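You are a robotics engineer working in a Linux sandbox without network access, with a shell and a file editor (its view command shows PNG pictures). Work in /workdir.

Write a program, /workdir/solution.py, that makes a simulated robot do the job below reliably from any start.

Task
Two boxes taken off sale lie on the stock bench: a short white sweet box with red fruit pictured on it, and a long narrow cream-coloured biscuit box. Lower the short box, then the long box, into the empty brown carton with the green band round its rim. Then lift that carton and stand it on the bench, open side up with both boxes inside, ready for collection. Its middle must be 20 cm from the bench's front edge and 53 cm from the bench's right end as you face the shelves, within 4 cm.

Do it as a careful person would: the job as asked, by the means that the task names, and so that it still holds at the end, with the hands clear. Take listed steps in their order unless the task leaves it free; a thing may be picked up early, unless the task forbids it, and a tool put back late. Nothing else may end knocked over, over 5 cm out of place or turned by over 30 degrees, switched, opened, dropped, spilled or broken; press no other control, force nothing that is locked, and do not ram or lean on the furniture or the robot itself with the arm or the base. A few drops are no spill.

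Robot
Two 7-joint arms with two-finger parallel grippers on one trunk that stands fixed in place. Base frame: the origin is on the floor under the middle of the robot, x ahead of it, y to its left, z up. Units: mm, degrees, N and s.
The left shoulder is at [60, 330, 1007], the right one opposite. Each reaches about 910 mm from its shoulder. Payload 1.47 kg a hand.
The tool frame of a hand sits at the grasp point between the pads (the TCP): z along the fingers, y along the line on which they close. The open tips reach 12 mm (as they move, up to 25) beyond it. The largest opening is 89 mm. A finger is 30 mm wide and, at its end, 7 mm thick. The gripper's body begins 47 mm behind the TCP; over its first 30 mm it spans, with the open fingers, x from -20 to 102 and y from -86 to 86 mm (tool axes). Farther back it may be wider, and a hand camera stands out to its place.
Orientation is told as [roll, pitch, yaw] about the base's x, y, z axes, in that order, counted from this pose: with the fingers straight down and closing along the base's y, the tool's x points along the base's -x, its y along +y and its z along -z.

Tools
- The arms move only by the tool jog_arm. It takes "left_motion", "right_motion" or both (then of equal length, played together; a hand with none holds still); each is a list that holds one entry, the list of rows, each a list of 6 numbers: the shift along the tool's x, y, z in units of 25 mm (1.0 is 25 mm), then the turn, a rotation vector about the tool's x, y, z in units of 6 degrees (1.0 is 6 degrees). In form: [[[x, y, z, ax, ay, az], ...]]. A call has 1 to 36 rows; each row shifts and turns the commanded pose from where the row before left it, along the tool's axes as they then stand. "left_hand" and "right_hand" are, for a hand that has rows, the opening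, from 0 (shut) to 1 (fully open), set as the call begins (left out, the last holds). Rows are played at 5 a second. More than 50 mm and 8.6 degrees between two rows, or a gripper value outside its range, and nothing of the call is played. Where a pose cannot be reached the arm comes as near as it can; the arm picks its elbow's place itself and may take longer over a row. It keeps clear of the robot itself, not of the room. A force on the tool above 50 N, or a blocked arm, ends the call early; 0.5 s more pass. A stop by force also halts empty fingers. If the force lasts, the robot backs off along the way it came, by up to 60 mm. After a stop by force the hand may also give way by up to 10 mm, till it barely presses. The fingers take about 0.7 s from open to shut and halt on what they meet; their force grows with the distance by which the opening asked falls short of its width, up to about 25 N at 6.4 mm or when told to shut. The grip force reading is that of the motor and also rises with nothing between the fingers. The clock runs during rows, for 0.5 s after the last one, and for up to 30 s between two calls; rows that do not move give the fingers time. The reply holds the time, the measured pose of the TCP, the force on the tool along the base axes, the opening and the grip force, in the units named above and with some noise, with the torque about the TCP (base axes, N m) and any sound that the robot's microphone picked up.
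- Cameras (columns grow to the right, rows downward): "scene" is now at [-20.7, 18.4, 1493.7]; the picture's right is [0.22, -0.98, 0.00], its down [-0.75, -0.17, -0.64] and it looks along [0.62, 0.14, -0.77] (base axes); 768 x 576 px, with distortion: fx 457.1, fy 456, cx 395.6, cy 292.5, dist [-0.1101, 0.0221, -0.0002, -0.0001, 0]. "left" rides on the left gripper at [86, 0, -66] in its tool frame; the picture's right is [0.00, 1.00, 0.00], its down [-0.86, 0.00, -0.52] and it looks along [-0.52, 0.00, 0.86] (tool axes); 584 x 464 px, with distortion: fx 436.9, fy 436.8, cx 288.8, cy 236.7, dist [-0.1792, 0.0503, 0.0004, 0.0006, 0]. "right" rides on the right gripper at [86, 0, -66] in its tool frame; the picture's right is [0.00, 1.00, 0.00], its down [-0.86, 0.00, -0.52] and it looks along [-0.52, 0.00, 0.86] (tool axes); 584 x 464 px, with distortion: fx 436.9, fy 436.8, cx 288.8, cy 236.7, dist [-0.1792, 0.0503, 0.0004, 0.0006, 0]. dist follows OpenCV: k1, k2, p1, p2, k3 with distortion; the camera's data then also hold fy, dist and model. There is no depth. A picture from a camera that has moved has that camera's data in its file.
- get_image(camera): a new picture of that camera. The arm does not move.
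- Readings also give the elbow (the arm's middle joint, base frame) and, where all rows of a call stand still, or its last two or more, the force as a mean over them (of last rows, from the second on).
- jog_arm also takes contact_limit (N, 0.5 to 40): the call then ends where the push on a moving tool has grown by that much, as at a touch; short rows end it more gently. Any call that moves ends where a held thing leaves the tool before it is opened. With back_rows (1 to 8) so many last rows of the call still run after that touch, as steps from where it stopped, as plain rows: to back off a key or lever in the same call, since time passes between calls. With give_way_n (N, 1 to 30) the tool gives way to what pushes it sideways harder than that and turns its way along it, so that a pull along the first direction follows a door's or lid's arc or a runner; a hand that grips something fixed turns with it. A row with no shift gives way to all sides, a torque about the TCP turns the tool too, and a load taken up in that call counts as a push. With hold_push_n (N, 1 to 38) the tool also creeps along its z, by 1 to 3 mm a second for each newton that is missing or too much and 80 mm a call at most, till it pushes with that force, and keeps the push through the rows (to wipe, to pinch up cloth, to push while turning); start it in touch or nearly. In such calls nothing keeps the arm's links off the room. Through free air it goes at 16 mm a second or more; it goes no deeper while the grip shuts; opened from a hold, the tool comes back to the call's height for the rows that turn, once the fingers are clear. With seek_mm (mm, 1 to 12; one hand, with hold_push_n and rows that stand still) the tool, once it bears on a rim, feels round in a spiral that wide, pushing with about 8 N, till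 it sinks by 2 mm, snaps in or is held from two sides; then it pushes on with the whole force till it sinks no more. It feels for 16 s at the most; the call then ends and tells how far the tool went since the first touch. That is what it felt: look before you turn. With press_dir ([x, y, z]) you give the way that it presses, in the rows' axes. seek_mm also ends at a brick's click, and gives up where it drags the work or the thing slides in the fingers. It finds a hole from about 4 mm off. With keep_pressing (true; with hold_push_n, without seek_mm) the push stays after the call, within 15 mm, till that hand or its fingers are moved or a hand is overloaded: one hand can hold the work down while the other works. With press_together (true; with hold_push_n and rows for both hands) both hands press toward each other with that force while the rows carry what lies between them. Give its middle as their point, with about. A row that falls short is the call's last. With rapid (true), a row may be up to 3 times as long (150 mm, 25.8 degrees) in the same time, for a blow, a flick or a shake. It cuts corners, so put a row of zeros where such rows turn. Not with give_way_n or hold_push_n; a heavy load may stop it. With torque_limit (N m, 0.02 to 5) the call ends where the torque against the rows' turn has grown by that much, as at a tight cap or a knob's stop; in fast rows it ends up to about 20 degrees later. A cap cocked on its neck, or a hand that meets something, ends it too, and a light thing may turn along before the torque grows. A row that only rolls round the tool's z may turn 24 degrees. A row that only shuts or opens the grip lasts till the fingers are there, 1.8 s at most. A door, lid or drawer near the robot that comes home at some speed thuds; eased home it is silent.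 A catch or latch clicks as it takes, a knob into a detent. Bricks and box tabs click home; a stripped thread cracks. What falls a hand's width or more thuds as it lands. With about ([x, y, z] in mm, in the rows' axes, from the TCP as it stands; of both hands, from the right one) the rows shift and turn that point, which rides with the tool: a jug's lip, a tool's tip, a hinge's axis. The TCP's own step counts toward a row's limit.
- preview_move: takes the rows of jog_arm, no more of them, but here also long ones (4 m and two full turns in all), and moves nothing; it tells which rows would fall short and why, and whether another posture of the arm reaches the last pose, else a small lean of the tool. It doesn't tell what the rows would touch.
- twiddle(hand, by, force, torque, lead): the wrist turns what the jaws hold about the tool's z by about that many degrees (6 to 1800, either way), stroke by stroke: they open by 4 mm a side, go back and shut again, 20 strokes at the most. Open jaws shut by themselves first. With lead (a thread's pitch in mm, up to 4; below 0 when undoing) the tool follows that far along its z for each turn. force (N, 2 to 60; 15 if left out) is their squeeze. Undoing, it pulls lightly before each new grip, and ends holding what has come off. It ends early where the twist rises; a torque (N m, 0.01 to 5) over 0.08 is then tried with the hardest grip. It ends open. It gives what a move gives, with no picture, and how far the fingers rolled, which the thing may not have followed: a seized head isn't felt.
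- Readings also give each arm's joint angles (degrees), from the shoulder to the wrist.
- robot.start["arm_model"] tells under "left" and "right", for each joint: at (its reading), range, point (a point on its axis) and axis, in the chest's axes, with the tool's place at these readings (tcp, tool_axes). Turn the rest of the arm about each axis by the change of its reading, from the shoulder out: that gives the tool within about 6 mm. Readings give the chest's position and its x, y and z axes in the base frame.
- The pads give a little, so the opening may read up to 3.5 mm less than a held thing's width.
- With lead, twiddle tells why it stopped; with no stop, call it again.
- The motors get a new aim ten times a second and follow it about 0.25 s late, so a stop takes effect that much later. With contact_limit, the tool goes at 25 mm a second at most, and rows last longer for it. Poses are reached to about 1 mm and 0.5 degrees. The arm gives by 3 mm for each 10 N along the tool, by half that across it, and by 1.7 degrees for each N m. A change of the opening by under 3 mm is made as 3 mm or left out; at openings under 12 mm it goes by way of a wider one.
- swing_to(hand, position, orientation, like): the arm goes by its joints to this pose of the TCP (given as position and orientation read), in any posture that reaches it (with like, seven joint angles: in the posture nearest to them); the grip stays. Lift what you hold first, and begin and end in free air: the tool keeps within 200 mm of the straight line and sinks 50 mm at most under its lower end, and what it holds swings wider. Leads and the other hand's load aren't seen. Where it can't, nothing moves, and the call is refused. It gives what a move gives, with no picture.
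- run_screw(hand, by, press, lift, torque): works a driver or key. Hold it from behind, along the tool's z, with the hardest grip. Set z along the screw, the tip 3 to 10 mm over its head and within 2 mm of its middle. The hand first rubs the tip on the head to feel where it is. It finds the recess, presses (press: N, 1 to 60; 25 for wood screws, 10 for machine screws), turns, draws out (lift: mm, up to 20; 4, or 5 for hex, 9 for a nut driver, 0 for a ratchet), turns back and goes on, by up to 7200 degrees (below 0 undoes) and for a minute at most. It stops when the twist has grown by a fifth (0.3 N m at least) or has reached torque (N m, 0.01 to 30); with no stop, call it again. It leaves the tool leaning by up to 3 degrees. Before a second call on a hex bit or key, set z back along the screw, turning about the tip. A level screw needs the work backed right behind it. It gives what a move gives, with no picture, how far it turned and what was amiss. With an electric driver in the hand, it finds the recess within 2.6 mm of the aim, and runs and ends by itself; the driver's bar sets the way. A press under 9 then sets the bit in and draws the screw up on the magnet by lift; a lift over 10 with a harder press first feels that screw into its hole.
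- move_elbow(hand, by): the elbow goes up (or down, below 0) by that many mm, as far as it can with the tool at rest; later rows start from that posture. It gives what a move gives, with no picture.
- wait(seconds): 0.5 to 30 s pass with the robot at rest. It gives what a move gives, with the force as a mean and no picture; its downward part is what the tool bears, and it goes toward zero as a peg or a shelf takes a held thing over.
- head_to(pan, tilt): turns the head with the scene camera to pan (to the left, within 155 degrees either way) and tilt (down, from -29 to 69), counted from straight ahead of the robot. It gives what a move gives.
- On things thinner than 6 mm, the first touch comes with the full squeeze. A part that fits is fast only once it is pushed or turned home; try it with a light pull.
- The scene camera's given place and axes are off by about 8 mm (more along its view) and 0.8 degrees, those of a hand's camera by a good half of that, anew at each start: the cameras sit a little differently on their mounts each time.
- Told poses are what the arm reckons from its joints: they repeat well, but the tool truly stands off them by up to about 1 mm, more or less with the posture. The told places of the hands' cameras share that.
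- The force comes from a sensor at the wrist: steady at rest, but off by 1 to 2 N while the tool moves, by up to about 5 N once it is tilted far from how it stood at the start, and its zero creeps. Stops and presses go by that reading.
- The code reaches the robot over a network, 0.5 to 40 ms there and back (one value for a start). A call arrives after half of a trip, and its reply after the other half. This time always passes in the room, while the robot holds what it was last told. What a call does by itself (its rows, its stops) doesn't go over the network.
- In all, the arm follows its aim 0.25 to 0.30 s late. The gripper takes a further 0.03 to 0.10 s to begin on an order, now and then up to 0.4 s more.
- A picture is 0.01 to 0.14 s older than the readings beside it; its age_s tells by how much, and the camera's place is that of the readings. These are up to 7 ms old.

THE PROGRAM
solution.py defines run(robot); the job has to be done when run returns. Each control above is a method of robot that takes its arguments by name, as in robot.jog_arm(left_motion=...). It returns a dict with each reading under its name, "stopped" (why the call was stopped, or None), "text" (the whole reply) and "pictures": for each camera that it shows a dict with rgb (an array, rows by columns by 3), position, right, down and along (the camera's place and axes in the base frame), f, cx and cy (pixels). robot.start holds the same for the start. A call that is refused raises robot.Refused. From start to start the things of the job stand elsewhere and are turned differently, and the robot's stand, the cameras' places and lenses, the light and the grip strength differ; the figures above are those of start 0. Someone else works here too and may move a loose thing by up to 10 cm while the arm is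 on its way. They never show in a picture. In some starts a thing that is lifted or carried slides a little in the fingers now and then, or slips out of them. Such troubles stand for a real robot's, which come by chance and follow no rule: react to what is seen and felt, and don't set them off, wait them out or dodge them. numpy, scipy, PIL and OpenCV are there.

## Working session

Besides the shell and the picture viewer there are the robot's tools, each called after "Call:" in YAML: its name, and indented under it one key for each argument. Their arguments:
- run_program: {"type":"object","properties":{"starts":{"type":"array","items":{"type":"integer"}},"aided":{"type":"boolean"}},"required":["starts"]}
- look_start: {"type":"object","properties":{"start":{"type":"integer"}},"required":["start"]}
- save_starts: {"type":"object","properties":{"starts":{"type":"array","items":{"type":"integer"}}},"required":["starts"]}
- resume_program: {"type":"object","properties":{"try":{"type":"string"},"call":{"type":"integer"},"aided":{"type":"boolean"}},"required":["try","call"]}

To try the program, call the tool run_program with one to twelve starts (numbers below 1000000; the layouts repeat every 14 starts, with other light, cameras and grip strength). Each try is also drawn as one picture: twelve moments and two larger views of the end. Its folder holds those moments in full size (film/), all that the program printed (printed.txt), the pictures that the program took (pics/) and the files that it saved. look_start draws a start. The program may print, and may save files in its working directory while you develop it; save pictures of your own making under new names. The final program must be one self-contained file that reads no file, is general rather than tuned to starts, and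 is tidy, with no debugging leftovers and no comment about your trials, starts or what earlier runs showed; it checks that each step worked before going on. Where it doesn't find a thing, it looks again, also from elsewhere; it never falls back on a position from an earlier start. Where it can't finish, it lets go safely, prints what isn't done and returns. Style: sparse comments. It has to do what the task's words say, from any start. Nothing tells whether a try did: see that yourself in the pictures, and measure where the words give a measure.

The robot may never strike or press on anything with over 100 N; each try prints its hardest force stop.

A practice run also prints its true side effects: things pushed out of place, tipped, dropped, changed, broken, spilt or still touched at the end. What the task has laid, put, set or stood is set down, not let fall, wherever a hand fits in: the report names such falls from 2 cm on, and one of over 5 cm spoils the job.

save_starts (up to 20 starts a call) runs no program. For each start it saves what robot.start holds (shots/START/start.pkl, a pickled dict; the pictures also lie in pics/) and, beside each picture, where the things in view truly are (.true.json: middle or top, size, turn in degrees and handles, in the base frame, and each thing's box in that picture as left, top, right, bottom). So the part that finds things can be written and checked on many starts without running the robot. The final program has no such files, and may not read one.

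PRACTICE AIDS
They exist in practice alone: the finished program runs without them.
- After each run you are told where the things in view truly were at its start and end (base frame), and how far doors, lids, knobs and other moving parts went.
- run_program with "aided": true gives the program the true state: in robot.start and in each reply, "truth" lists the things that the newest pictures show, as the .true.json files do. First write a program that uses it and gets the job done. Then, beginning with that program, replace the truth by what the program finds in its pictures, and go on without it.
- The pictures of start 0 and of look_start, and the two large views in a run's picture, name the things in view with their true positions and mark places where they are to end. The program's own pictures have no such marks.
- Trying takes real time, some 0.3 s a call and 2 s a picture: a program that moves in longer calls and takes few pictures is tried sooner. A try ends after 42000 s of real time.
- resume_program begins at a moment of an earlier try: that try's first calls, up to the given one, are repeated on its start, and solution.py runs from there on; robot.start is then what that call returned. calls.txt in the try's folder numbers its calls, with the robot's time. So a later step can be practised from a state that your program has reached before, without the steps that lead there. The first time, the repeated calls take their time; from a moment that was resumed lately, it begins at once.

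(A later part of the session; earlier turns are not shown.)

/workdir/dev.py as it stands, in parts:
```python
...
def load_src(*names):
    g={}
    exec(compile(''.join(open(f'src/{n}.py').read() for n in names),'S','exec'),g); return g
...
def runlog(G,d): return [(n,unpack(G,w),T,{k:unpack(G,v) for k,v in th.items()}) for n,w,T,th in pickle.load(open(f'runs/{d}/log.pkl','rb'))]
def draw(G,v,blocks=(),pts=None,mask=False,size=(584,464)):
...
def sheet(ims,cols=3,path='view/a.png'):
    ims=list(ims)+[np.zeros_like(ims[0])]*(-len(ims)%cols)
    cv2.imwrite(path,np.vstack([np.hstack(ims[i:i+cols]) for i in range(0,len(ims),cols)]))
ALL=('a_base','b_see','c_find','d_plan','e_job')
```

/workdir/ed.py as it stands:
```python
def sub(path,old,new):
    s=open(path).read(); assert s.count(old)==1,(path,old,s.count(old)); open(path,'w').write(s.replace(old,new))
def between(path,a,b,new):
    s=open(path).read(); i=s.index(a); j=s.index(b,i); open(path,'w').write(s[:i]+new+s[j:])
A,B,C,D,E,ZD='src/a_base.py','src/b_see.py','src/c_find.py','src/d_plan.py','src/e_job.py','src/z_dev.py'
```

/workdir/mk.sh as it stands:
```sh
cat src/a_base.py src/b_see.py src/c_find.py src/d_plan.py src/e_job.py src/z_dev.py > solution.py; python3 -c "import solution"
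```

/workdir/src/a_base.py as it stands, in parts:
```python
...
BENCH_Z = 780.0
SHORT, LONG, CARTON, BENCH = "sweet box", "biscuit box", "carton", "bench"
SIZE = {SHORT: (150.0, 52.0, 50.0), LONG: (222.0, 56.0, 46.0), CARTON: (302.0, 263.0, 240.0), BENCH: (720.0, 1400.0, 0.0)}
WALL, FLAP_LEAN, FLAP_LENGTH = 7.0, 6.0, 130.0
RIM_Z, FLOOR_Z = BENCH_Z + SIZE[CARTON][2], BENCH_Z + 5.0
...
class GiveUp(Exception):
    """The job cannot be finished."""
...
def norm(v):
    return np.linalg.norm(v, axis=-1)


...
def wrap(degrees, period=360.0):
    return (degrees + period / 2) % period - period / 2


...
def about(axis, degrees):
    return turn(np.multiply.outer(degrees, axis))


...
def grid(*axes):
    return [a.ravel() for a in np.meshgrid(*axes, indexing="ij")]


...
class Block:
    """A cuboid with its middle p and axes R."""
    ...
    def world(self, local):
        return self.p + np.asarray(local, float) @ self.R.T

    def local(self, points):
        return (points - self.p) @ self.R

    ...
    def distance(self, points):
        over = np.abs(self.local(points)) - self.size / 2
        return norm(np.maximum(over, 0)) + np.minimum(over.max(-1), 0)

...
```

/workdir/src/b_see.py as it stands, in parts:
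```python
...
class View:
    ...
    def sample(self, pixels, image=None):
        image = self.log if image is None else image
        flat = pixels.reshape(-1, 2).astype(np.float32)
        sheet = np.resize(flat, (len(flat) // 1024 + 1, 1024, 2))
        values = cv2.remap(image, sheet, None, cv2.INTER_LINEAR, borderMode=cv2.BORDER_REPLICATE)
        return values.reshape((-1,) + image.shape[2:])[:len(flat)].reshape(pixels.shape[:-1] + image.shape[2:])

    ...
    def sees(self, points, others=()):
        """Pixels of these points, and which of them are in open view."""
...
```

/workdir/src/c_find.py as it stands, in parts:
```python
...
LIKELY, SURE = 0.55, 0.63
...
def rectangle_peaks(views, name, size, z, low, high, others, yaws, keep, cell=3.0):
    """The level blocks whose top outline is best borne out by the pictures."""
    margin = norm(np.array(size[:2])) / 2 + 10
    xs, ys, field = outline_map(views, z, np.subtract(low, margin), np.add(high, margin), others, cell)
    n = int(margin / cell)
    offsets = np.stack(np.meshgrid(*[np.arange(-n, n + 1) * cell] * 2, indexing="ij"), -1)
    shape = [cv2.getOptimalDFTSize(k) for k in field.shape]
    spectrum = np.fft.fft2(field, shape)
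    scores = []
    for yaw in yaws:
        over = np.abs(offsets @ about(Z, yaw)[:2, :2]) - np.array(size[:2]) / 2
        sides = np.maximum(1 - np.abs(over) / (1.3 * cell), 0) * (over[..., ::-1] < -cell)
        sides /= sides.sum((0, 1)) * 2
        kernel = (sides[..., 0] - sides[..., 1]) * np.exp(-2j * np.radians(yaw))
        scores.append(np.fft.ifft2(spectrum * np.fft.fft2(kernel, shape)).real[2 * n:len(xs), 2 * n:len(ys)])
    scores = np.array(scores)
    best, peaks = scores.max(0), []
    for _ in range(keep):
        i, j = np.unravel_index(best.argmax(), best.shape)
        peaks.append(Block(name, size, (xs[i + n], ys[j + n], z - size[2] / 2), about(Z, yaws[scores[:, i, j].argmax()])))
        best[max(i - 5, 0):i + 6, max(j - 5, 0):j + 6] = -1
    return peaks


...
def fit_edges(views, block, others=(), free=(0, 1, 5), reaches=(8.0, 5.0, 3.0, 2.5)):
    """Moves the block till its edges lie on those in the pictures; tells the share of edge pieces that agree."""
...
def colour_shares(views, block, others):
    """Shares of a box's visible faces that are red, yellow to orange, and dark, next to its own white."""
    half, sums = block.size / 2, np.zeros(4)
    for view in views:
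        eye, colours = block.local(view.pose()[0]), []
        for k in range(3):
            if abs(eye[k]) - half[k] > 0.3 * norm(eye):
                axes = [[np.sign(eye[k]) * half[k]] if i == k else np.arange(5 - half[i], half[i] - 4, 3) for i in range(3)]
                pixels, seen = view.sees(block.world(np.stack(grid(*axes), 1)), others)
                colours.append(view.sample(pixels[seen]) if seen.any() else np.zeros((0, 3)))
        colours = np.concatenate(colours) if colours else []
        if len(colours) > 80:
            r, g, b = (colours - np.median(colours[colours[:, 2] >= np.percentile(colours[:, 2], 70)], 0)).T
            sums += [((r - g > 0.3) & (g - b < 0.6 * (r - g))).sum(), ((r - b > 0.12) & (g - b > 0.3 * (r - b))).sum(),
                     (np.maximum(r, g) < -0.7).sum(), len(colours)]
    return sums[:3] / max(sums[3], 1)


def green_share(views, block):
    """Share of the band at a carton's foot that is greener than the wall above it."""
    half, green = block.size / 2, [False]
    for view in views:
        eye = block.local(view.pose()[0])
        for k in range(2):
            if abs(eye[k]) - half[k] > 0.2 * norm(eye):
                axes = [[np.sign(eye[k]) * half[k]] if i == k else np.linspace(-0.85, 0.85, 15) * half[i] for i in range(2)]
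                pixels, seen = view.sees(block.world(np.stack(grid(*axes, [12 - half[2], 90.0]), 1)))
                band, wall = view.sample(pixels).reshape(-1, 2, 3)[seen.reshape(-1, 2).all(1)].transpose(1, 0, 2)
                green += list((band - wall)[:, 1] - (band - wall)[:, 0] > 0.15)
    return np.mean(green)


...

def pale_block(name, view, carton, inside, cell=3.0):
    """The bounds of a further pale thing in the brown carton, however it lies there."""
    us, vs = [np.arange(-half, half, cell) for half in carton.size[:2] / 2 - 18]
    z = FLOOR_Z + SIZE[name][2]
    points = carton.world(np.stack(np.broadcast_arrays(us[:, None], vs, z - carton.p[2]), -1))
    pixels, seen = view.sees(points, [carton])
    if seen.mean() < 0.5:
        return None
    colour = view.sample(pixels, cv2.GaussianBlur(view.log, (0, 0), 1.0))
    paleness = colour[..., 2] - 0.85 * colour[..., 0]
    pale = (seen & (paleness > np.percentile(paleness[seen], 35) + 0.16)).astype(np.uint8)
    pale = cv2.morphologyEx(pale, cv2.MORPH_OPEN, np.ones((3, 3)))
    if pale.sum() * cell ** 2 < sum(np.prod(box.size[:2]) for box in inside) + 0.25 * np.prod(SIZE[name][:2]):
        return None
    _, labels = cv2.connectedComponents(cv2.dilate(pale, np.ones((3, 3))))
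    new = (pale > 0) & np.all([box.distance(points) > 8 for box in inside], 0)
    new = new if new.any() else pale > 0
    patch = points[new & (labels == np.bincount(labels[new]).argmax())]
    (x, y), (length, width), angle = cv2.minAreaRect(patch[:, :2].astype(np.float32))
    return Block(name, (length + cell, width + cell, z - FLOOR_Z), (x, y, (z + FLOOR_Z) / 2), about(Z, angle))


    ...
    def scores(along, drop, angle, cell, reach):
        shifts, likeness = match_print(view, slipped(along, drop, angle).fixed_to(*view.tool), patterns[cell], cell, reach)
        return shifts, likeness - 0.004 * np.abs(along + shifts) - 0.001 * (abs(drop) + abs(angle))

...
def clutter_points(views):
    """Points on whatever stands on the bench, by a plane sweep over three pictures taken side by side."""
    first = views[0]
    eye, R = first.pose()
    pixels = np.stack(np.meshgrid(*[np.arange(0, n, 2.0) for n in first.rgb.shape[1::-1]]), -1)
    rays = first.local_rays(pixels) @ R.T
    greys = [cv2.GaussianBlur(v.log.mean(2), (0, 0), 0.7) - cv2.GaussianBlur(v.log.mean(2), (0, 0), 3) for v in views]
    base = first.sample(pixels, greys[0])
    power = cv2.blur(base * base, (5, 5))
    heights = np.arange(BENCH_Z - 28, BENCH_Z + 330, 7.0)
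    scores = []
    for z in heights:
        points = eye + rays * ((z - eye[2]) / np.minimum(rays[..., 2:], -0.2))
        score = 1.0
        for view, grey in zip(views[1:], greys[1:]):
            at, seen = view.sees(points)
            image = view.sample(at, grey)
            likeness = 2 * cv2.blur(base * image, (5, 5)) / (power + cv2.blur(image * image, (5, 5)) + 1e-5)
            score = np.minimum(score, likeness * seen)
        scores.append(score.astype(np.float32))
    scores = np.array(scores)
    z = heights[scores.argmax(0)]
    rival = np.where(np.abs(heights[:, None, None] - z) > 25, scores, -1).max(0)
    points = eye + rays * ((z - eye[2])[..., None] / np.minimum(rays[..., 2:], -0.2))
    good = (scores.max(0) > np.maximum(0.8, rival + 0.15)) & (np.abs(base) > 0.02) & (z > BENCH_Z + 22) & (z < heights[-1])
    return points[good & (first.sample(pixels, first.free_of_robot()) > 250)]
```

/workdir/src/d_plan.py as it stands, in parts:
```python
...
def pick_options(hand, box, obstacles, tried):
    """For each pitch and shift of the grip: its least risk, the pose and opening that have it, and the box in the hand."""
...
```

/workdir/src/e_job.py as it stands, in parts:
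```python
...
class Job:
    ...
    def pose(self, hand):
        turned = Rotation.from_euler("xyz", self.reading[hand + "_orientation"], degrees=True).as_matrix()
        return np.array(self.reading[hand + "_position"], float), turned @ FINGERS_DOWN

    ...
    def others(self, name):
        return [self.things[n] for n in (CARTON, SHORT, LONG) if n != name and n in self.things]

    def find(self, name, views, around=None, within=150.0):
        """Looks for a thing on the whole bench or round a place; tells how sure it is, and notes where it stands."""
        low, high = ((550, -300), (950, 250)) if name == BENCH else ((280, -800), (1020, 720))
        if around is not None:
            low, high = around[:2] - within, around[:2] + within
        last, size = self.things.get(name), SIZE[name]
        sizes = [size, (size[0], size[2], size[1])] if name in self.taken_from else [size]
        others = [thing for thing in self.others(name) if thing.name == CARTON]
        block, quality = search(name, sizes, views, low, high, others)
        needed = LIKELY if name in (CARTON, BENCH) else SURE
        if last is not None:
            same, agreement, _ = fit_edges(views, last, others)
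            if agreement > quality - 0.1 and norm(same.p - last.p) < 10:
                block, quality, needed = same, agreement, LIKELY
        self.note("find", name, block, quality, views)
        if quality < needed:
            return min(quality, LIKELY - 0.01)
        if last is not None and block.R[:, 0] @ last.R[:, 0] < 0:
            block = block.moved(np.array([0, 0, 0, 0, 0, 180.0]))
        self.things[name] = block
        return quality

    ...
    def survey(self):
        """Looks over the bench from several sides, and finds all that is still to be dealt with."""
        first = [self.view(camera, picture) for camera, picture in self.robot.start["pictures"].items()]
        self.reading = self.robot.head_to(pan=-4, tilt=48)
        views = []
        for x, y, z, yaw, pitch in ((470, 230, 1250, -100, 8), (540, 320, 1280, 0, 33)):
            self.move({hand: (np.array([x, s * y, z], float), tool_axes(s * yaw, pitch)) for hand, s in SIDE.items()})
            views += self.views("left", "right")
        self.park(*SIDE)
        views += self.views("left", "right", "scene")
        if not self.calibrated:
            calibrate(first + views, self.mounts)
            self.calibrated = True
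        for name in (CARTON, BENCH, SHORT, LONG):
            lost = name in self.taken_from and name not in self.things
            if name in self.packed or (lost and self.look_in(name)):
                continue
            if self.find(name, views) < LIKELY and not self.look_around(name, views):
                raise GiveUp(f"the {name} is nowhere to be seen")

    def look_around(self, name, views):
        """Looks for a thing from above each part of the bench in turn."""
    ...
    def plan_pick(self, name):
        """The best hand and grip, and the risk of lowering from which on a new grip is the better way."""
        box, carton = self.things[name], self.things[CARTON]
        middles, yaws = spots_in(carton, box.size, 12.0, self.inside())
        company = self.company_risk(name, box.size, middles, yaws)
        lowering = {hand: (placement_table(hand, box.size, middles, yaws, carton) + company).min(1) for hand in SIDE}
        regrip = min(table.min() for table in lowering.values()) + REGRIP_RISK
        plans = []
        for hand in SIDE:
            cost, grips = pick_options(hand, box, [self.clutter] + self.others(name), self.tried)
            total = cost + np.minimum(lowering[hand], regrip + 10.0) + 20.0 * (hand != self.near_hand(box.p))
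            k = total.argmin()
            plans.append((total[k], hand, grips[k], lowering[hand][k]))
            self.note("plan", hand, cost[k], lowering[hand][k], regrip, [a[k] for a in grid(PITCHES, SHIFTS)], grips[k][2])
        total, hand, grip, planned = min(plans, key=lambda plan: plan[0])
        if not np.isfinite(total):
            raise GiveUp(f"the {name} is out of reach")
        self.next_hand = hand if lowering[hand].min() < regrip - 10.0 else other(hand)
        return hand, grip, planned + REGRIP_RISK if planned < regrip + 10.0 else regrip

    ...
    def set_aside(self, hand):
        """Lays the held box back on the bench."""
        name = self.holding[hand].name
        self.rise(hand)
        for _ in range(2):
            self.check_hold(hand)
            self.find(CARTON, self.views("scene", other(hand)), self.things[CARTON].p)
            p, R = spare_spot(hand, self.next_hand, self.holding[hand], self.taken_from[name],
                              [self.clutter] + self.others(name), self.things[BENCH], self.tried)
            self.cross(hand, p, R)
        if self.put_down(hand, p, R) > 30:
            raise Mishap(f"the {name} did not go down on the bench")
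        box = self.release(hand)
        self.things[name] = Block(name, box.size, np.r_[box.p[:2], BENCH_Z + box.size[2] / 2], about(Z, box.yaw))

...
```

View /workdir/view/a.png

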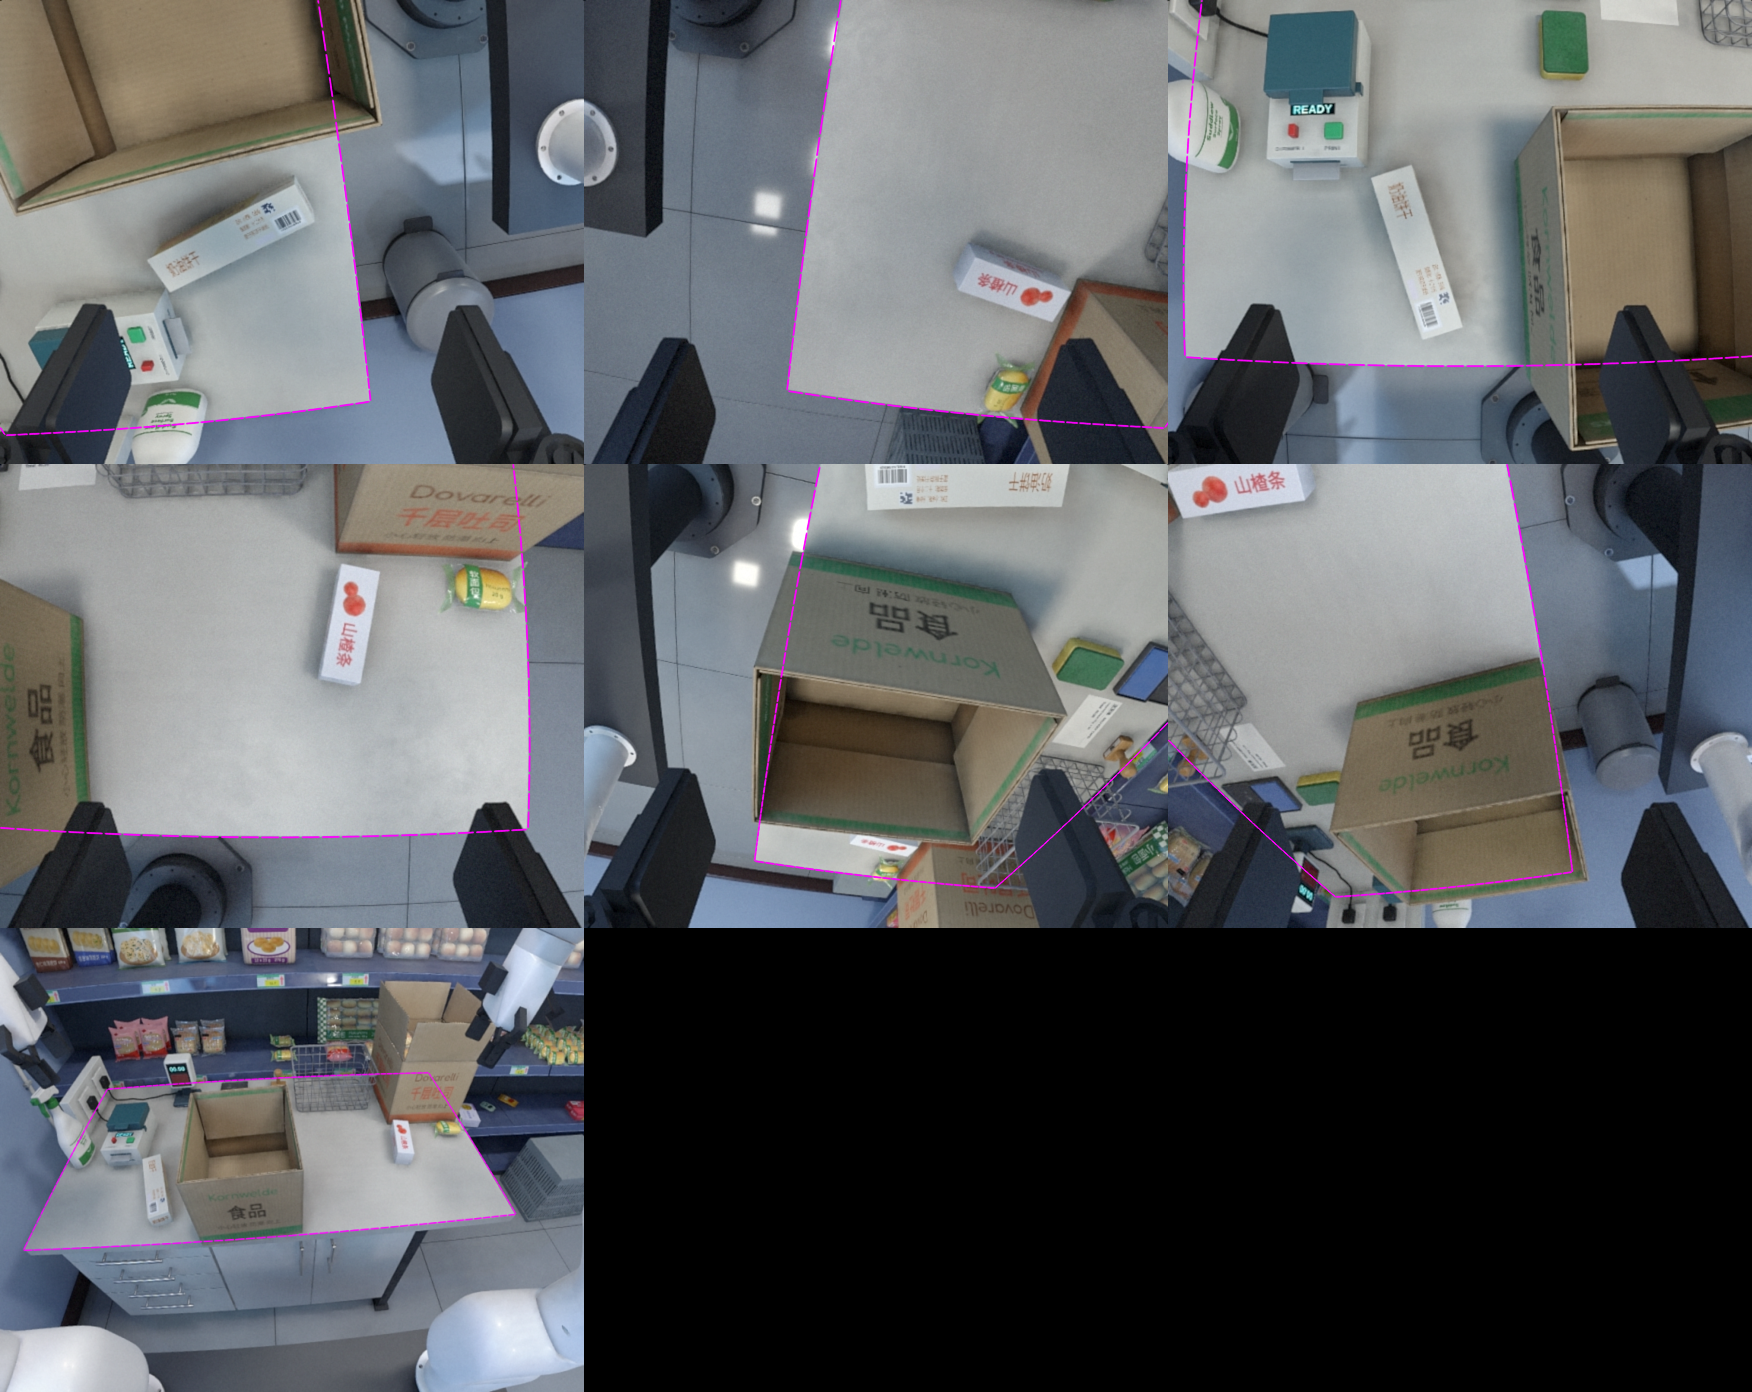

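```bash
cd /workdir && sh mk.sh
```

```text
(no output)
```

Call:
run_program:
  starts: [17,18,19,23]
  aided: true

```text
start 17: the program ran to its end; ended at 220 s after 121 calls; force stops 0; side effects: none; picture: runs/021_start17/film.png
truly, at the start (base frame, mm): haw sweet box middle [698.0, -406.0, 805.0], turned 79.0 degrees; green-banded carton middle [556.0, 91.0, 900.0], turned 93.0 degrees; cream biscuit box middle [571.0, 365.0, 803.0], turned -162.0 degrees
truly, at the end (base frame, mm): haw sweet box middle [559.0, -159.0, 810.0]; green-banded carton middle [610.0, -150.0, 900.0], turned 93.0 degrees; cream biscuit box middle [653.0, -146.0, 808.0]; stock bench top [768.0, 0.0, 780.0], turned -90.0 degrees; front flap of the carton of toast middle [804.0, -525.0, 1087.0], turned to 5.0 degrees (shut -90.0, open 60.0)
truly, parts that move: front flap of the carton of toast turns from -90 (shut) to 60 (open) degrees: 9 at the start, 5 to 9 on the way, 5 at the end; left flap of the carton of toast turns from -90 (shut) to 60 (open) degrees: 5 at the start, 5 to 5 on the way, 5 at the end; right flap of the carton of toast turns from -90 (shut) to 60 (open) degrees: 7 at the start, 7 to 7 on the way, 7 at the end; back flap of the carton of toast turns from -90 (shut) to 60 (open) degrees: 1 at the start, 1 to 1 on the way, 1 at the end; left bench cupboard door turns from 0 (shut) to 108 (open) degrees: 0 at the start, 0 to 0 on the way, 0 at the end; print key slides from 0 (shut) to 4 (open) mm: -0 at the start, -0 to -0 on the way, -0 at the end; top drawer slides from 0 (shut) to 475 (open) mm: 0 at the start, 0 to 0 on the way, 0 at the end; surface spray trigger turns from 0 (shut) to 20 (open) degrees: -0 at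 the start, -0 to -0 on the way, -0 at the end
Done: both boxes lie in the carton, and it stands ready for collection.

start 18: the program ran to its end; ended at 231 s after 123 calls; force stops 0; side effects: none; picture: runs/021_start18/film.png
truly, at the start (base frame, mm): haw sweet box middle [738.0, -215.0, 805.0], turned -127.0 degrees; green-banded carton middle [458.0, 29.0, 900.0], turned -3.0 degrees; cream biscuit box middle [405.0, 397.0, 803.0], turned -87.0 degrees
truly, at the end (base frame, mm): haw sweet box middle [582.0, -163.0, 810.0]; green-banded carton middle [560.0, -203.0, 900.0], turned -3.0 degrees; cream biscuit box middle [558.0, -258.0, 808.0]; stock bench top [717.0, -50.0, 780.0], turned -90.0 degrees; front flap of the carton of toast middle [749.0, -575.0, 1086.0], turned to 9.0 degrees (shut -90.0, open 60.0); surface spray trigger middle [648.0, 610.0, 1005.0], turned to -0.0 degrees (shut 0.0, open 20.0)
truly, parts that move: surface spray trigger turns from 0 (shut) to 20 (open) degrees: -0 at the start, -0 to -0 on the way, -0 at the end; left flap of the carton of toast turns from -90 (shut) to 60 (open) degrees: 5 at the start, 5 to 5 on the way, 5 at the end; front flap of the carton of toast turns from -90 (shut) to 60 (open) degrees: 9 at the start, 9 to 9 on the way, 9 at the end; print key slides from 0 (shut) to 4 (open) mm: -0 at the start, -0 to -0 on the way, -0 at the end; top drawer slides from 0 (shut) to 475 (open) mm: 0 at the start, 0 to 0 on the way, 0 at the end; left bench cupboard door turns from 0 (shut) to 108 (open) degrees: 0 at the start, 0 to 0 on the way, 0 at the end; printer power switch slides from 0 (shut) to 14 (open) mm: 14 at the start, 14 to 14 on the way, 14 at the end;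 second drawer slides from 0 (shut) to 475 (open) mm: 0 at the start, 0 to 0 on the way, 0 at the end
Done: both boxes lie in the carton, and it stands ready for collection.

start 19: the program ran to its end; ended at 300 s after 163 calls; force stops 0; side effects: none; picture: runs/021_start19/film.png
truly, at the start (base frame, mm): haw sweet box middle [756.0, -274.0, 805.0], turned -92.0 degrees; green-banded carton middle [562.0, -29.0, 900.0], turned 64.0 degrees; cream biscuit box middle [487.0, 327.0, 803.0], turned 35.0 degrees
truly, at the end (base frame, mm): haw sweet box middle [656.0, -285.0, 810.0]; green-banded carton middle [611.0, -249.0, 900.0], turned 64.0 degrees; cream biscuit box middle [570.0, -232.0, 808.0]; stock bench top [767.0, -100.0, 780.0], turned -90.0 degrees; surface spray trigger middle [698.0, 560.0, 1005.0], turned to -0.0 degrees (shut 0.0, open 20.0)
truly, parts that move: surface spray trigger turns from 0 (shut) to 20 (open) degrees: -0 at the start, -0 to -0 on the way, -0 at the end; front flap of the carton of toast turns from -90 (shut) to 60 (open) degrees: 9 at the start, 9 to 9 on the way, 9 at the end; left flap of the carton of toast turns from -90 (shut) to 60 (open) degrees: 5 at the start, 5 to 5 on the way, 5 at the end; back flap of the carton of toast turns from -90 (shut) to 60 (open) degrees: 1 at the start, 1 to 1 on the way, 1 at the end; right flap of the carton of toast turns from -90 (shut) to 60 (open) degrees: 7 at the start, 7 to 7 on the way, 7 at the end; print key slides from 0 (shut) to 4 (open) mm: -0 at the start, -0 to -0 on the way, -0 at the end; left bench cupboard door turns from 0 (shut) to 108 (open) degrees: 0 at the start, 0 to 0 on the way, 0 at the end; top drawer slides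 from 0 (shut) to 475 (open) mm: 0 at the start, 0 to 0 on the way, 0 at the end
Looking again: the fingers missed the sweet box
Done: both boxes lie in the carton, and it stands ready for collection.

start 23: the program ran to its end; ended at 223 s after 122 calls; force stops 0; side effects: none; picture: runs/021_start23/film.png
truly, at the start (base frame, mm): haw sweet box middle [517.0, -416.0, 805.0], turned 179.0 degrees; green-banded carton middle [589.0, -94.0, 900.0], turned 153.0 degrees; cream biscuit box middle [499.0, 211.0, 803.0], turned -158.0 degrees; stock bench top [767.0, -100.0, 780.0], turned -90.0 degrees
truly, at the end (base frame, mm): haw sweet box middle [627.0, -208.0, 810.0]; green-banded carton middle [610.0, -252.0, 900.0], turned 153.0 degrees; cream biscuit box middle [588.0, -292.0, 808.0]; stock bench top [767.0, -100.0, 780.0], turned -90.0 degrees; surface spray trigger middle [698.0, 560.0, 1005.0], turned to -0.0 degrees (shut 0.0, open 20.0)
truly, parts that move: surface spray trigger turns from 0 (shut) to 20 (open) degrees: -0 at the start, -0 to -0 on the way, -0 at the end; front flap of the carton of toast turns from -90 (shut) to 60 (open) degrees: 9 at the start, 9 to 9 on the way, 9 at the end; left flap of the carton of toast turns from -90 (shut) to 60 (open) degrees: 5 at the start, 5 to 5 on the way, 5 at the end; right bench cupboard door turns from 0 (shut) to 108 (open) degrees: 0 at the start, 0 to 0 on the way, 0 at the end; print key slides from 0 (shut) to 4 (open) mm: -0 at the start, -0 to -0 on the way, -0 at the end; left bench cupboard door turns from 0 (shut) to 108 (open) degrees: 0 at the start, 0 to 0 on the way, 0 at the end; top drawer slides from 0 (shut) to 475 (open) mm: 0 at the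 start, 0 to 0 on the way, 0 at the end; printer power switch slides from 0 (shut) to 14 (open) mm: 14 at the start, 14 to 14 on the way, 14 at the end
Done: both boxes lie in the carton, and it stands ready for collection.
```

```bash
cd /workdir && export OMP_NUM_THREADS=1 OPENBLAS_NUM_THREADS=1; ls -la runs/021*/log.pkl; python3 - <<'E'
from ed import *
sub(C,"    heights = np.arange(BENCH_Z - 28, BENCH_Z + 330, 7.0)\n","    heights = eye[2] - 1 / np.linspace(1 / (eye[2] - BENCH_Z + 28), 1 / (eye[2] - BENCH_Z - 410), 110)\n")
E
cat > t18.py <<'E'
from dev import *
import sys
np.set_printoptions(precision=1,suppress=True,linewidth=200)
G=load_src(*ALL); ims=[]
for d in sys.argv[1:]:
  for n,w,T,th in runlog(G,d):
    if w[0]=='clutter':
        t=time.time(); P=G['clutter_points'](w[2]); print(time.time()-t)
        for k,b in th.items():
            if k!='bench': P=P[b.distance(P)>16]
        P=P[G['cKDTree'](P).query_ball_point(P,14,return_length=True)>=8]
        b=th['bench']; toast=G['Block']('t',(302,263,240),(b.p[0]+190,b.p[1]-545,900),np.eye(3)); flap=G['Block']('t',(5,263,131),(b.p[0]+29,b.p[1]-545,1086),G['about'](G['Y'],-9))
        ims+=[draw(G,w[2][0],[toast,flap],pts=w[1]),draw(G,w[2][0],pts=P),draw(G,w[2][2],pts=P)]; break
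sheet(ims,3)
E
python3 t18.py 021_start17 021_start19 021_start23
```

```text
-rw-r--r-- 1 agent agent 22124904 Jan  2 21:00 runs/021_start17/log.pkl
-rw-r--r-- 1 agent agent 22370569 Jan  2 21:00 runs/021_start18/log.pkl
-rw-r--r-- 1 agent agent 29438809 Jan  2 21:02 runs/021_start19/log.pkl
-rw-r--r-- 1 agent agent 22430602 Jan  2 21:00 runs/021_start23/log.pkl
1.3892390727996826
1.1076736450195312
1.1194400787353516
```

View /workdir/view/a.png

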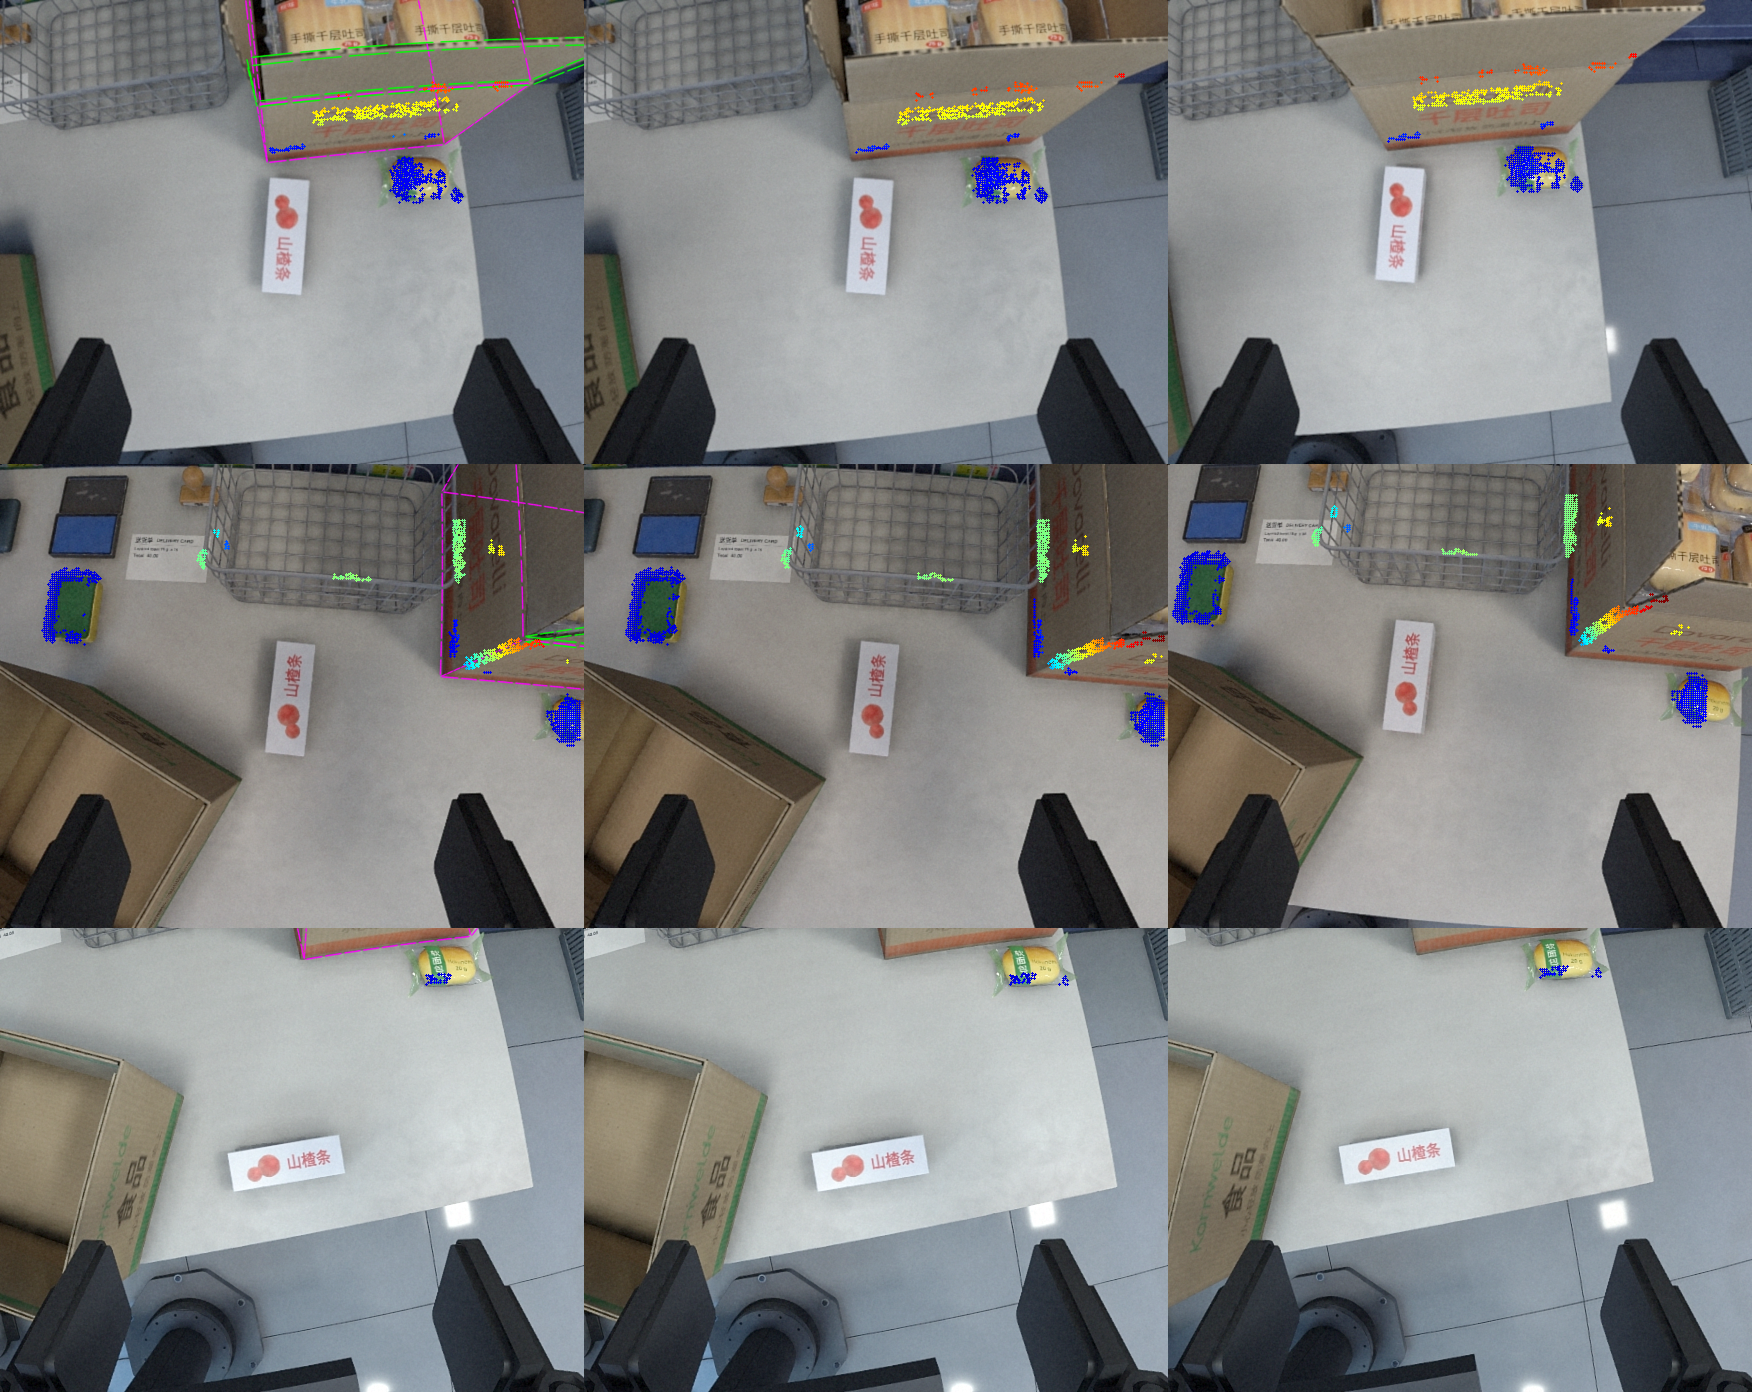

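```bash
cd /workdir && export OMP_NUM_THREADS=1 OPENBLAS_NUM_THREADS=1; cat > t19.py <<'E'
from dev import *
import sys, multiprocessing as mp
np.set_printoptions(precision=2,suppress=True,linewidth=200)
G=load_src(*ALL); globals().update({k:G[k] for k in 'norm grid Block wrap'.split()})
def band(views,block):
    half, out = block.size / 2, [np.zeros((0,3))]
    for view in views:
        eye = block.local(view.pose()[0])
        for k in range(2):
            if abs(eye[k]) - half[k] > 0.2 * norm(eye):
                axes = [[np.sign(eye[k]) * half[k]] if i == k else np.linspace(-0.85, 0.85, 15) * half[i] for i in range(2)]
                pixels, seen = view.sees(block.world(np.stack(grid(*axes, [12 - half[2], 90.0]), 1)))
                b, wall = view.sample(pixels).reshape(-1, 2, 3)[seen.reshape(-1, 2).all(1)].transpose(1, 0, 2)
                out.append(b-wall)
    o=np.vstack(out); return np.mean(np.r_[o[:,0]-o[:,1]>0.15,False])
def one(d):
    for n,w,T,th in runlog(G,d):
        if w[0]=='find' and w[1]=='bench':
            views=w[4]; b=w[2]; true=np.array([b.p[0]+190,b.p[1]-545,900]); others=[th['carton']]; size=(302,263,240); r=[]
            for peak in G['rectangle_peaks'](views,'x',size,780,(280,-800),(1100,720),others,np.arange(0,180,3.),8,4.):
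                peak.p[2]=900
                x,q,c=G['fit_edges'](views,peak,others); r.append((q,x.p[:2]-true[:2],wrap(x.yaw,180),band(views,x),len(r)))
            x,q,c=G['fit_edges'](views,Block('x',size,true,np.eye(3)),others)
            return '%s true %.2f %s %.2f| '%(d,q,(x.p-true)[:2].round(),band(views,x))+' | '.join('%.2f %s %.0f b%.2f #%d'%(q,e.round(),y,o,k) for q,e,y,o,k in sorted(r,key=lambda r:-r[0])[:4])
if __name__=='__main__':
    ds=sorted(x.split('/')[1] for p in sys.argv[1:] for x in glob.glob('runs/'+p+'/log.pkl'))
    with mp.Pool(2) as P: print('\n'.join(P.map(one,ds)))
E
time python3 t19.py '017_*' '018_*' '019_*' '020_*'
```

```text
017_start13 true 0.83 [-1. -1.] 0.59| 0.73 [-21. -20.] 90 b0.58 #5 | 0.45 [-340.  610.] -84 b0.00 #7 | 0.40 [-353.  595.] -83 b0.00 #3 | 0.40 [-309.  616.] -83 b0.02 #1
017_start2 true 0.76 [2. 0.] 0.83| 0.73 [-17. -19.] -90 b0.86 #6 | 0.45 [-397.  559.] 3 b0.01 #3 | 0.44 [-378.  580.] -90 b0.04 #0 | 0.41 [-399.  607.] 1 b0.00 #4
017_start4 true 0.85 [-0. -1.] 0.85| 0.59 [-453.  608.] 87 b0.00 #6 | 0.40 [-394.  607.] 87 b0.01 #7 | 0.39 [-413.  641.] -89 b0.02 #5 | 0.37 [-417.  593.] 87 b0.00 #1
017_start6 true 0.72 [ 2. -1.] 0.66| 0.46 [-292.  616.] 12 b0.00 #6 | 0.38 [-296.  633.] 13 b0.00 #1 | 0.36 [-321.  626.] -78 b0.00 #0 | 0.36 [-340.  620.] 14 b0.00 #2
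017_start9 true 0.74 [-3.  2.] 0.82| 0.40 [-330.  523.] 63 b0.01 #2 | 0.38 [-377.  544.] 66 b0.00 #1 | 0.37 [-337.  551.] 73 b0.03 #3 | 0.36 [-361.  575.] 64 b0.00 #5
018_start12 true 0.80 [-1.  1.] 0.86| 0.75 [-20. -18.] 90 b0.88 #6 | 0.45 [-295.  595.] 78 b0.02 #7 | 0.43 [-339.  559.] 77 b0.00 #0 | 0.40 [-336.  602.] 79 b0.02 #3
018_start9 true 0.67 [-2.  2.] 0.79| 0.37 [-331.  524.] 63 b0.01 #2 | 0.37 [-377.  544.] 66 b0.00 #1 | 0.36 [-337.  552.] 73 b0.01 #4 | 0.34 [-375.  533.] 66 b0.00 #6
019_start16 true 0.78 [0. 1.] 0.80| 0.52 [-399.  562.] -0 b0.00 #5 | 0.43 [-400.  607.] 0 b0.00 #4 | 0.42 [-400.  581.] 89 b0.08 #2 | 0.37 [-378.  582.] -90 b0.05 #0
019_start20 true 0.76 [-1. -1.] 0.76| 0.70 [-19. -20.] 90 b0.72 #6 | 0.55 [-333.  611.] 11 b0.00 #2 | 0.42 [-293.  615.] 12 b0.00 #5 | 0.37 [-324.  645.] -81 b0.05 #4
019_start21 true 0.83 [0. 1.] 0.85| 0.77 [-19. -19.] 90 b0.85 #5 | 0.49 [-350.  554.] 0 b0.00 #3 | 0.45 [-351.  572.] 88 b0.03 #1 | 0.42 [-350.  596.] -1 b0.01 #7
019_start25 true 0.73 [ 0. -2.] 0.91| 0.71 [-18. -20.] -90 b0.81 #7 | 0.48 [-358.  541.] 11 b0.00 #5 | 0.42 [-315.  549.] -78 b0.05 #6 | 0.38 [-385.  532.] -77 b0.05 #0
020_start15 true 0.75 [-0.  2.] 0.87| 0.68 [-20. -18.] 90 b0.84 #7 | 0.42 [-304.  643.] -15 b0.00 #6 | 0.39 [-347.  655.] -18 b0.01 #2 | 0.37 [-310.  616.] -17 b0.01 #3
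020_start17 true 0.75 [ 1. -2.] 0.70| 0.40 [-389.  629.] -86 b0.00 #0 | 0.39 [-366.  624.] 3 b0.00 #4 | 0.38 [-405.  624.] 3 b0.00 #2 | 0.33 [-390.  645.] -86 b0.00 #3
020_start18 true 0.82 [0. 0.] 0.88| 0.49 [-453.  609.] 87 b0.00 #3 | 0.35 [-416.  638.] 90 b0.01 #4 | 0.32 [-417.  607.] 86 b0.01 #0 | 0.32 [-420.  595.] 87 b0.00 #1
020_start19 true 0.74 [ 1. -3.] 0.85| 0.39 [-364.  587.] -27 b0.00 #2 | 0.36 [-350.  620.] -23 b0.01 #4 | 0.35 [-397.  601.] -22 b0.00 #3 | 0.34 [-373.  613.] 64 b0.00 #0
020_start22 true 0.81 [-0. -0.] 0.71| 0.48 [-326.  507.] -23 b0.00 #6 | 0.41 [-373.  511.] -23 b0.03 #2 | 0.41 [-349.  557.] -27 b0.02 #7 | 0.41 [-336.  534.] 66 b0.00 #0
020_start23 true 0.77 [-1.  4.] 0.79| 0.36 [-339.  560.] 73 b0.01 #6 | 0.35 [ 19. 617.] 2 b0.44 #7 | 0.35 [-334.  533.] 67 b0.01 #5 | 0.34 [-361.  574.] 64 b0.00 #2
real	0m16.294s
user	0m29.031s
sys	0m1.993s
```

```bash
cd /workdir && export OMP_NUM_THREADS=1 OPENBLAS_NUM_THREADS=1; python3 - <<'E'
from ed import *
sub(C,"    heights = eye[2] - 1 / np.linspace(1 / (eye[2] - BENCH_Z + 28), 1 / (eye[2] - BENCH_Z - 410), 110)\n","    heights = np.arange(BENCH_Z - 28, BENCH_Z + 330, 7.0)\n")
sub(A,'''SHORT, LONG, CARTON, BENCH = "sweet box", "biscuit box", "carton", "bench"
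SIZE = {SHORT: (150.0, 52.0, 50.0), LONG: (222.0, 56.0, 46.0), CARTON: (302.0, 263.0, 240.0), BENCH: (720.0, 1400.0, 0.0)}
''','''SHORT, LONG, CARTON, STOCK, BENCH = "sweet box", "biscuit box", "carton", "stock carton", "bench"
SIZE = {SHORT: (150.0, 52.0, 50.0), LONG: (222.0, 56.0, 46.0), CARTON: (302.0, 263.0, 240.0),
        STOCK: (302.0, 263.0, 240.0), BENCH: (720.0, 1400.0, 0.0)}
''')
sub(C,'''    """The level blocks whose top outline is best borne out by the pictures."""''','''    """The blocks on the bench whose outline at the height z is best borne out by the pictures."""''')
between(C,"    best, peaks = scores.max(0), []\n","        best[max(i - 5","""    middles = np.stack(np.broadcast_arrays(xs[n:-n, None], ys[n:-n], BENCH_Z + size[2] / 2), -1)
    best, peaks = scores.max(0), []
    for thing in others if name != BENCH else ():
        best[thing.distance(middles) < 0.4 * size[1]] = -1
    for _ in range(keep):
        i, j = np.unravel_index(best.argmax(), best.shape)
        peaks.append(Block(name, size, middles[i, j], about(Z, yaws[scores[:, i, j].argmax()])))
""")
between(C,"def green_share(","def pale_block",'''def band_tints(views, block):
    """How much greener than the wall above it the band at a carton's foot is, at each place in view."""
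    half, tints = block.size / 2, [0.0]
    for view in views:
        eye = block.local(view.pose()[0])
        for k in range(2):
            if abs(eye[k]) - half[k] > 0.2 * norm(eye):
                axes = [[np.sign(eye[k]) * half[k]] if i == k else np.linspace(-0.85, 0.85, 15) * half[i] for i in range(2)]
                pixels, seen = view.sees(block.world(np.stack(grid(*axes, [12 - half[2], 90.0]), 1)))
                band, wall = view.sample(pixels).reshape(-1, 2, 3)[seen.reshape(-1, 2).all(1)].transpose(1, 0, 2)
                tints += list((band - wall)[:, 1] - (band - wall)[:, 0])
    return np.array(tints)


def looks_like(name, views, block, others):
    if name == CARTON:
        return np.mean(band_tints(views, block) > 0.15) > 0.5
    if name == STOCK:
        return np.mean(band_tints(views, block) < -0.15) > 0.4
    if name == BENCH:
        return True
    red, dark = colour_shares(views, block, others)
    return dark < 0.25 and (red > 0.04 if name == SHORT else red < 0.03)


def search(name, sizes, views, low, high, others):
    """The best match for a thing that stands on the bench with its middle between low and high, and its quality."""
    yaws, cell = (np.arange(-9, 9.1, 0.75), 5.0) if name == BENCH else (np.arange(0, 180, 3.0), 3.0)
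    best = (None, 0.0)
    for size in sizes:
        z = BENCH_Z if name == STOCK else BENCH_Z + size[2]  # raised flaps hide the stock carton's rim
        for peak in rectangle_peaks(views, name, size, z, low, high, others, yaws, 5, cell):
            block, quality, count = fit_edges(views, peak, others)
            if quality > best[1] and count >= 8 and looks_like(name, views, block, others):
                best = block, quality
    return best


''')
sub(C,'''    """Shares of a box's visible faces that are red, yellow to orange, and dark, next to its own white."""
    half, sums = block.size / 2, np.zeros(4)''','''    """Shares of a box's visible faces that are red and that are dark, next to its own white."""
    half, sums = block.size / 2, np.zeros(3)''')
sub(C,'''            sums += [((r - g > 0.3) & (g - b < 0.6 * (r - g))).sum(), ((r - b > 0.12) & (g - b > 0.3 * (r - b))).sum(),
                     (np.maximum(r, g) < -0.7).sum(), len(colours)]
    return sums[:3] / max(sums[3], 1)''','''            sums += [((r - g > 0.3) & (g - b < 0.6 * (r - g))).sum(), (np.maximum(r, g) < -0.7).sum(), len(colours)]
    return sums[:2] / max(sums[2], 1)''')
sub(E,"((280, -800), (1020, 720))","((280, -800), (1060, 720))")
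sub(E,"needed = LIKELY if name in (CARTON, BENCH) else SURE","needed = SURE if name in (SHORT, LONG) else LIKELY")
sub(E,"""        return [self.things[n] for n in (CARTON, SHORT, LONG) if n != name and n in self.things]
""","""        return [self.things[n] for n in (CARTON, STOCK, SHORT, LONG) if n != name and n in self.things]

    def obstacles(self, name):
        stock = self.things.get(STOCK)
        flaps = [Block("", (*stock.size[:2] + 44, FLAP_LENGTH), np.r_[stock.p[:2], RIM_Z + FLAP_LENGTH / 2], stock.R)] if stock else []
        return [self.clutter] + self.others(name) + flaps
""")
sub(E,"pick_options(hand, box, [self.clutter] + self.others(name), self.tried)","pick_options(hand, box, self.obstacles(name), self.tried)")
sub(E,"""                              [self.clutter] + self.others(name), self.things[BENCH], self.tried)""","""                              self.obstacles(name), self.things[BENCH], self.tried)""")
sub(E,"""                raise GiveUp(f"the {name} is nowhere to be seen")
""","""                raise GiveUp(f"the {name} is nowhere to be seen")
        self.find(STOCK, views)
""")
E
cat > t19.py <<'E'
from dev import *
import sys, multiprocessing as mp
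np.set_printoptions(precision=2,suppress=True,linewidth=200)
G=load_src(*ALL); globals().update({k:G[k] for k in 'norm grid Block wrap'.split()})
def one(d):
    for n,w,T,th in runlog(G,d):
        if w[0]=='find' and w[1]=='bench':
            views=w[4]; b=w[2]; true=np.array([b.p[0]+190,b.p[1]-545,900]); others=[th['carton']]; size=(302,263,240); t=time.time()
            x,q=G['search'](G['STOCK'],[size],views,(280,-800),(1060,720),others)
            return '%s %.2f %s %.1fs'%(d,q,x and ((x.p-true).round(),round(x.yaw)),time.time()-t)
if __name__=='__main__':
    ds=sorted(x.split('/')[1] for p in sys.argv[1:] for x in glob.glob('runs/'+p+'/log.pkl'))
    with mp.Pool(2) as P: print('\n'.join(P.map(one,ds)))
E
time python3 t19.py '017_*' '018_*' '019_*' '020_*' '021_*'
```

```text
017_start13 0.74 (array([-21., -20.,   0.]), 90) 1.5s
017_start2 0.72 (array([-17., -19.,   0.]), 90) 1.2s
017_start4 0.00 None 1.2s
017_start6 0.68 (array([-17., -19.,   0.]), 90) 1.5s
017_start9 0.69 (array([-24., -19.,   0.]), 90) 1.2s
018_start12 0.75 (array([-20., -18.,   0.]), 90) 1.2s
018_start9 0.62 (array([-24., -18.,   0.]), 90) 1.2s
019_start16 0.71 (array([-19., -18.,   0.]), 90) 1.2s
019_start20 0.69 (array([-19., -20.,   0.]), 90) 1.2s
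019_start21 0.77 (array([-19., -19.,   0.]), 90) 1.3s
019_start25 0.71 (array([-18., -20.,   0.]), 90) 1.2s
020_start15 0.68 (array([-19., -17.,   0.]), 90) 1.2s
020_start17 0.00 None 1.1s
020_start18 0.19 (array([-283.,   -2.,    0.]), 90) 1.1s
020_start19 0.00 None 1.1s
020_start22 0.00 None 1.1s
020_start23 0.64 (array([-20., -22.,   0.]), 89) 1.1s
021_start17 0.00 None 1.3s
021_start18 0.50 (array([ 98., 601.,   0.]), 89) 1.2s
021_start19 0.00 None 1.3s
021_start23 0.39 (array([ 20., 617.,   0.]), 3) 1.0s
real	0m22.720s
user	0m35.447s
sys	0m4.212s
```

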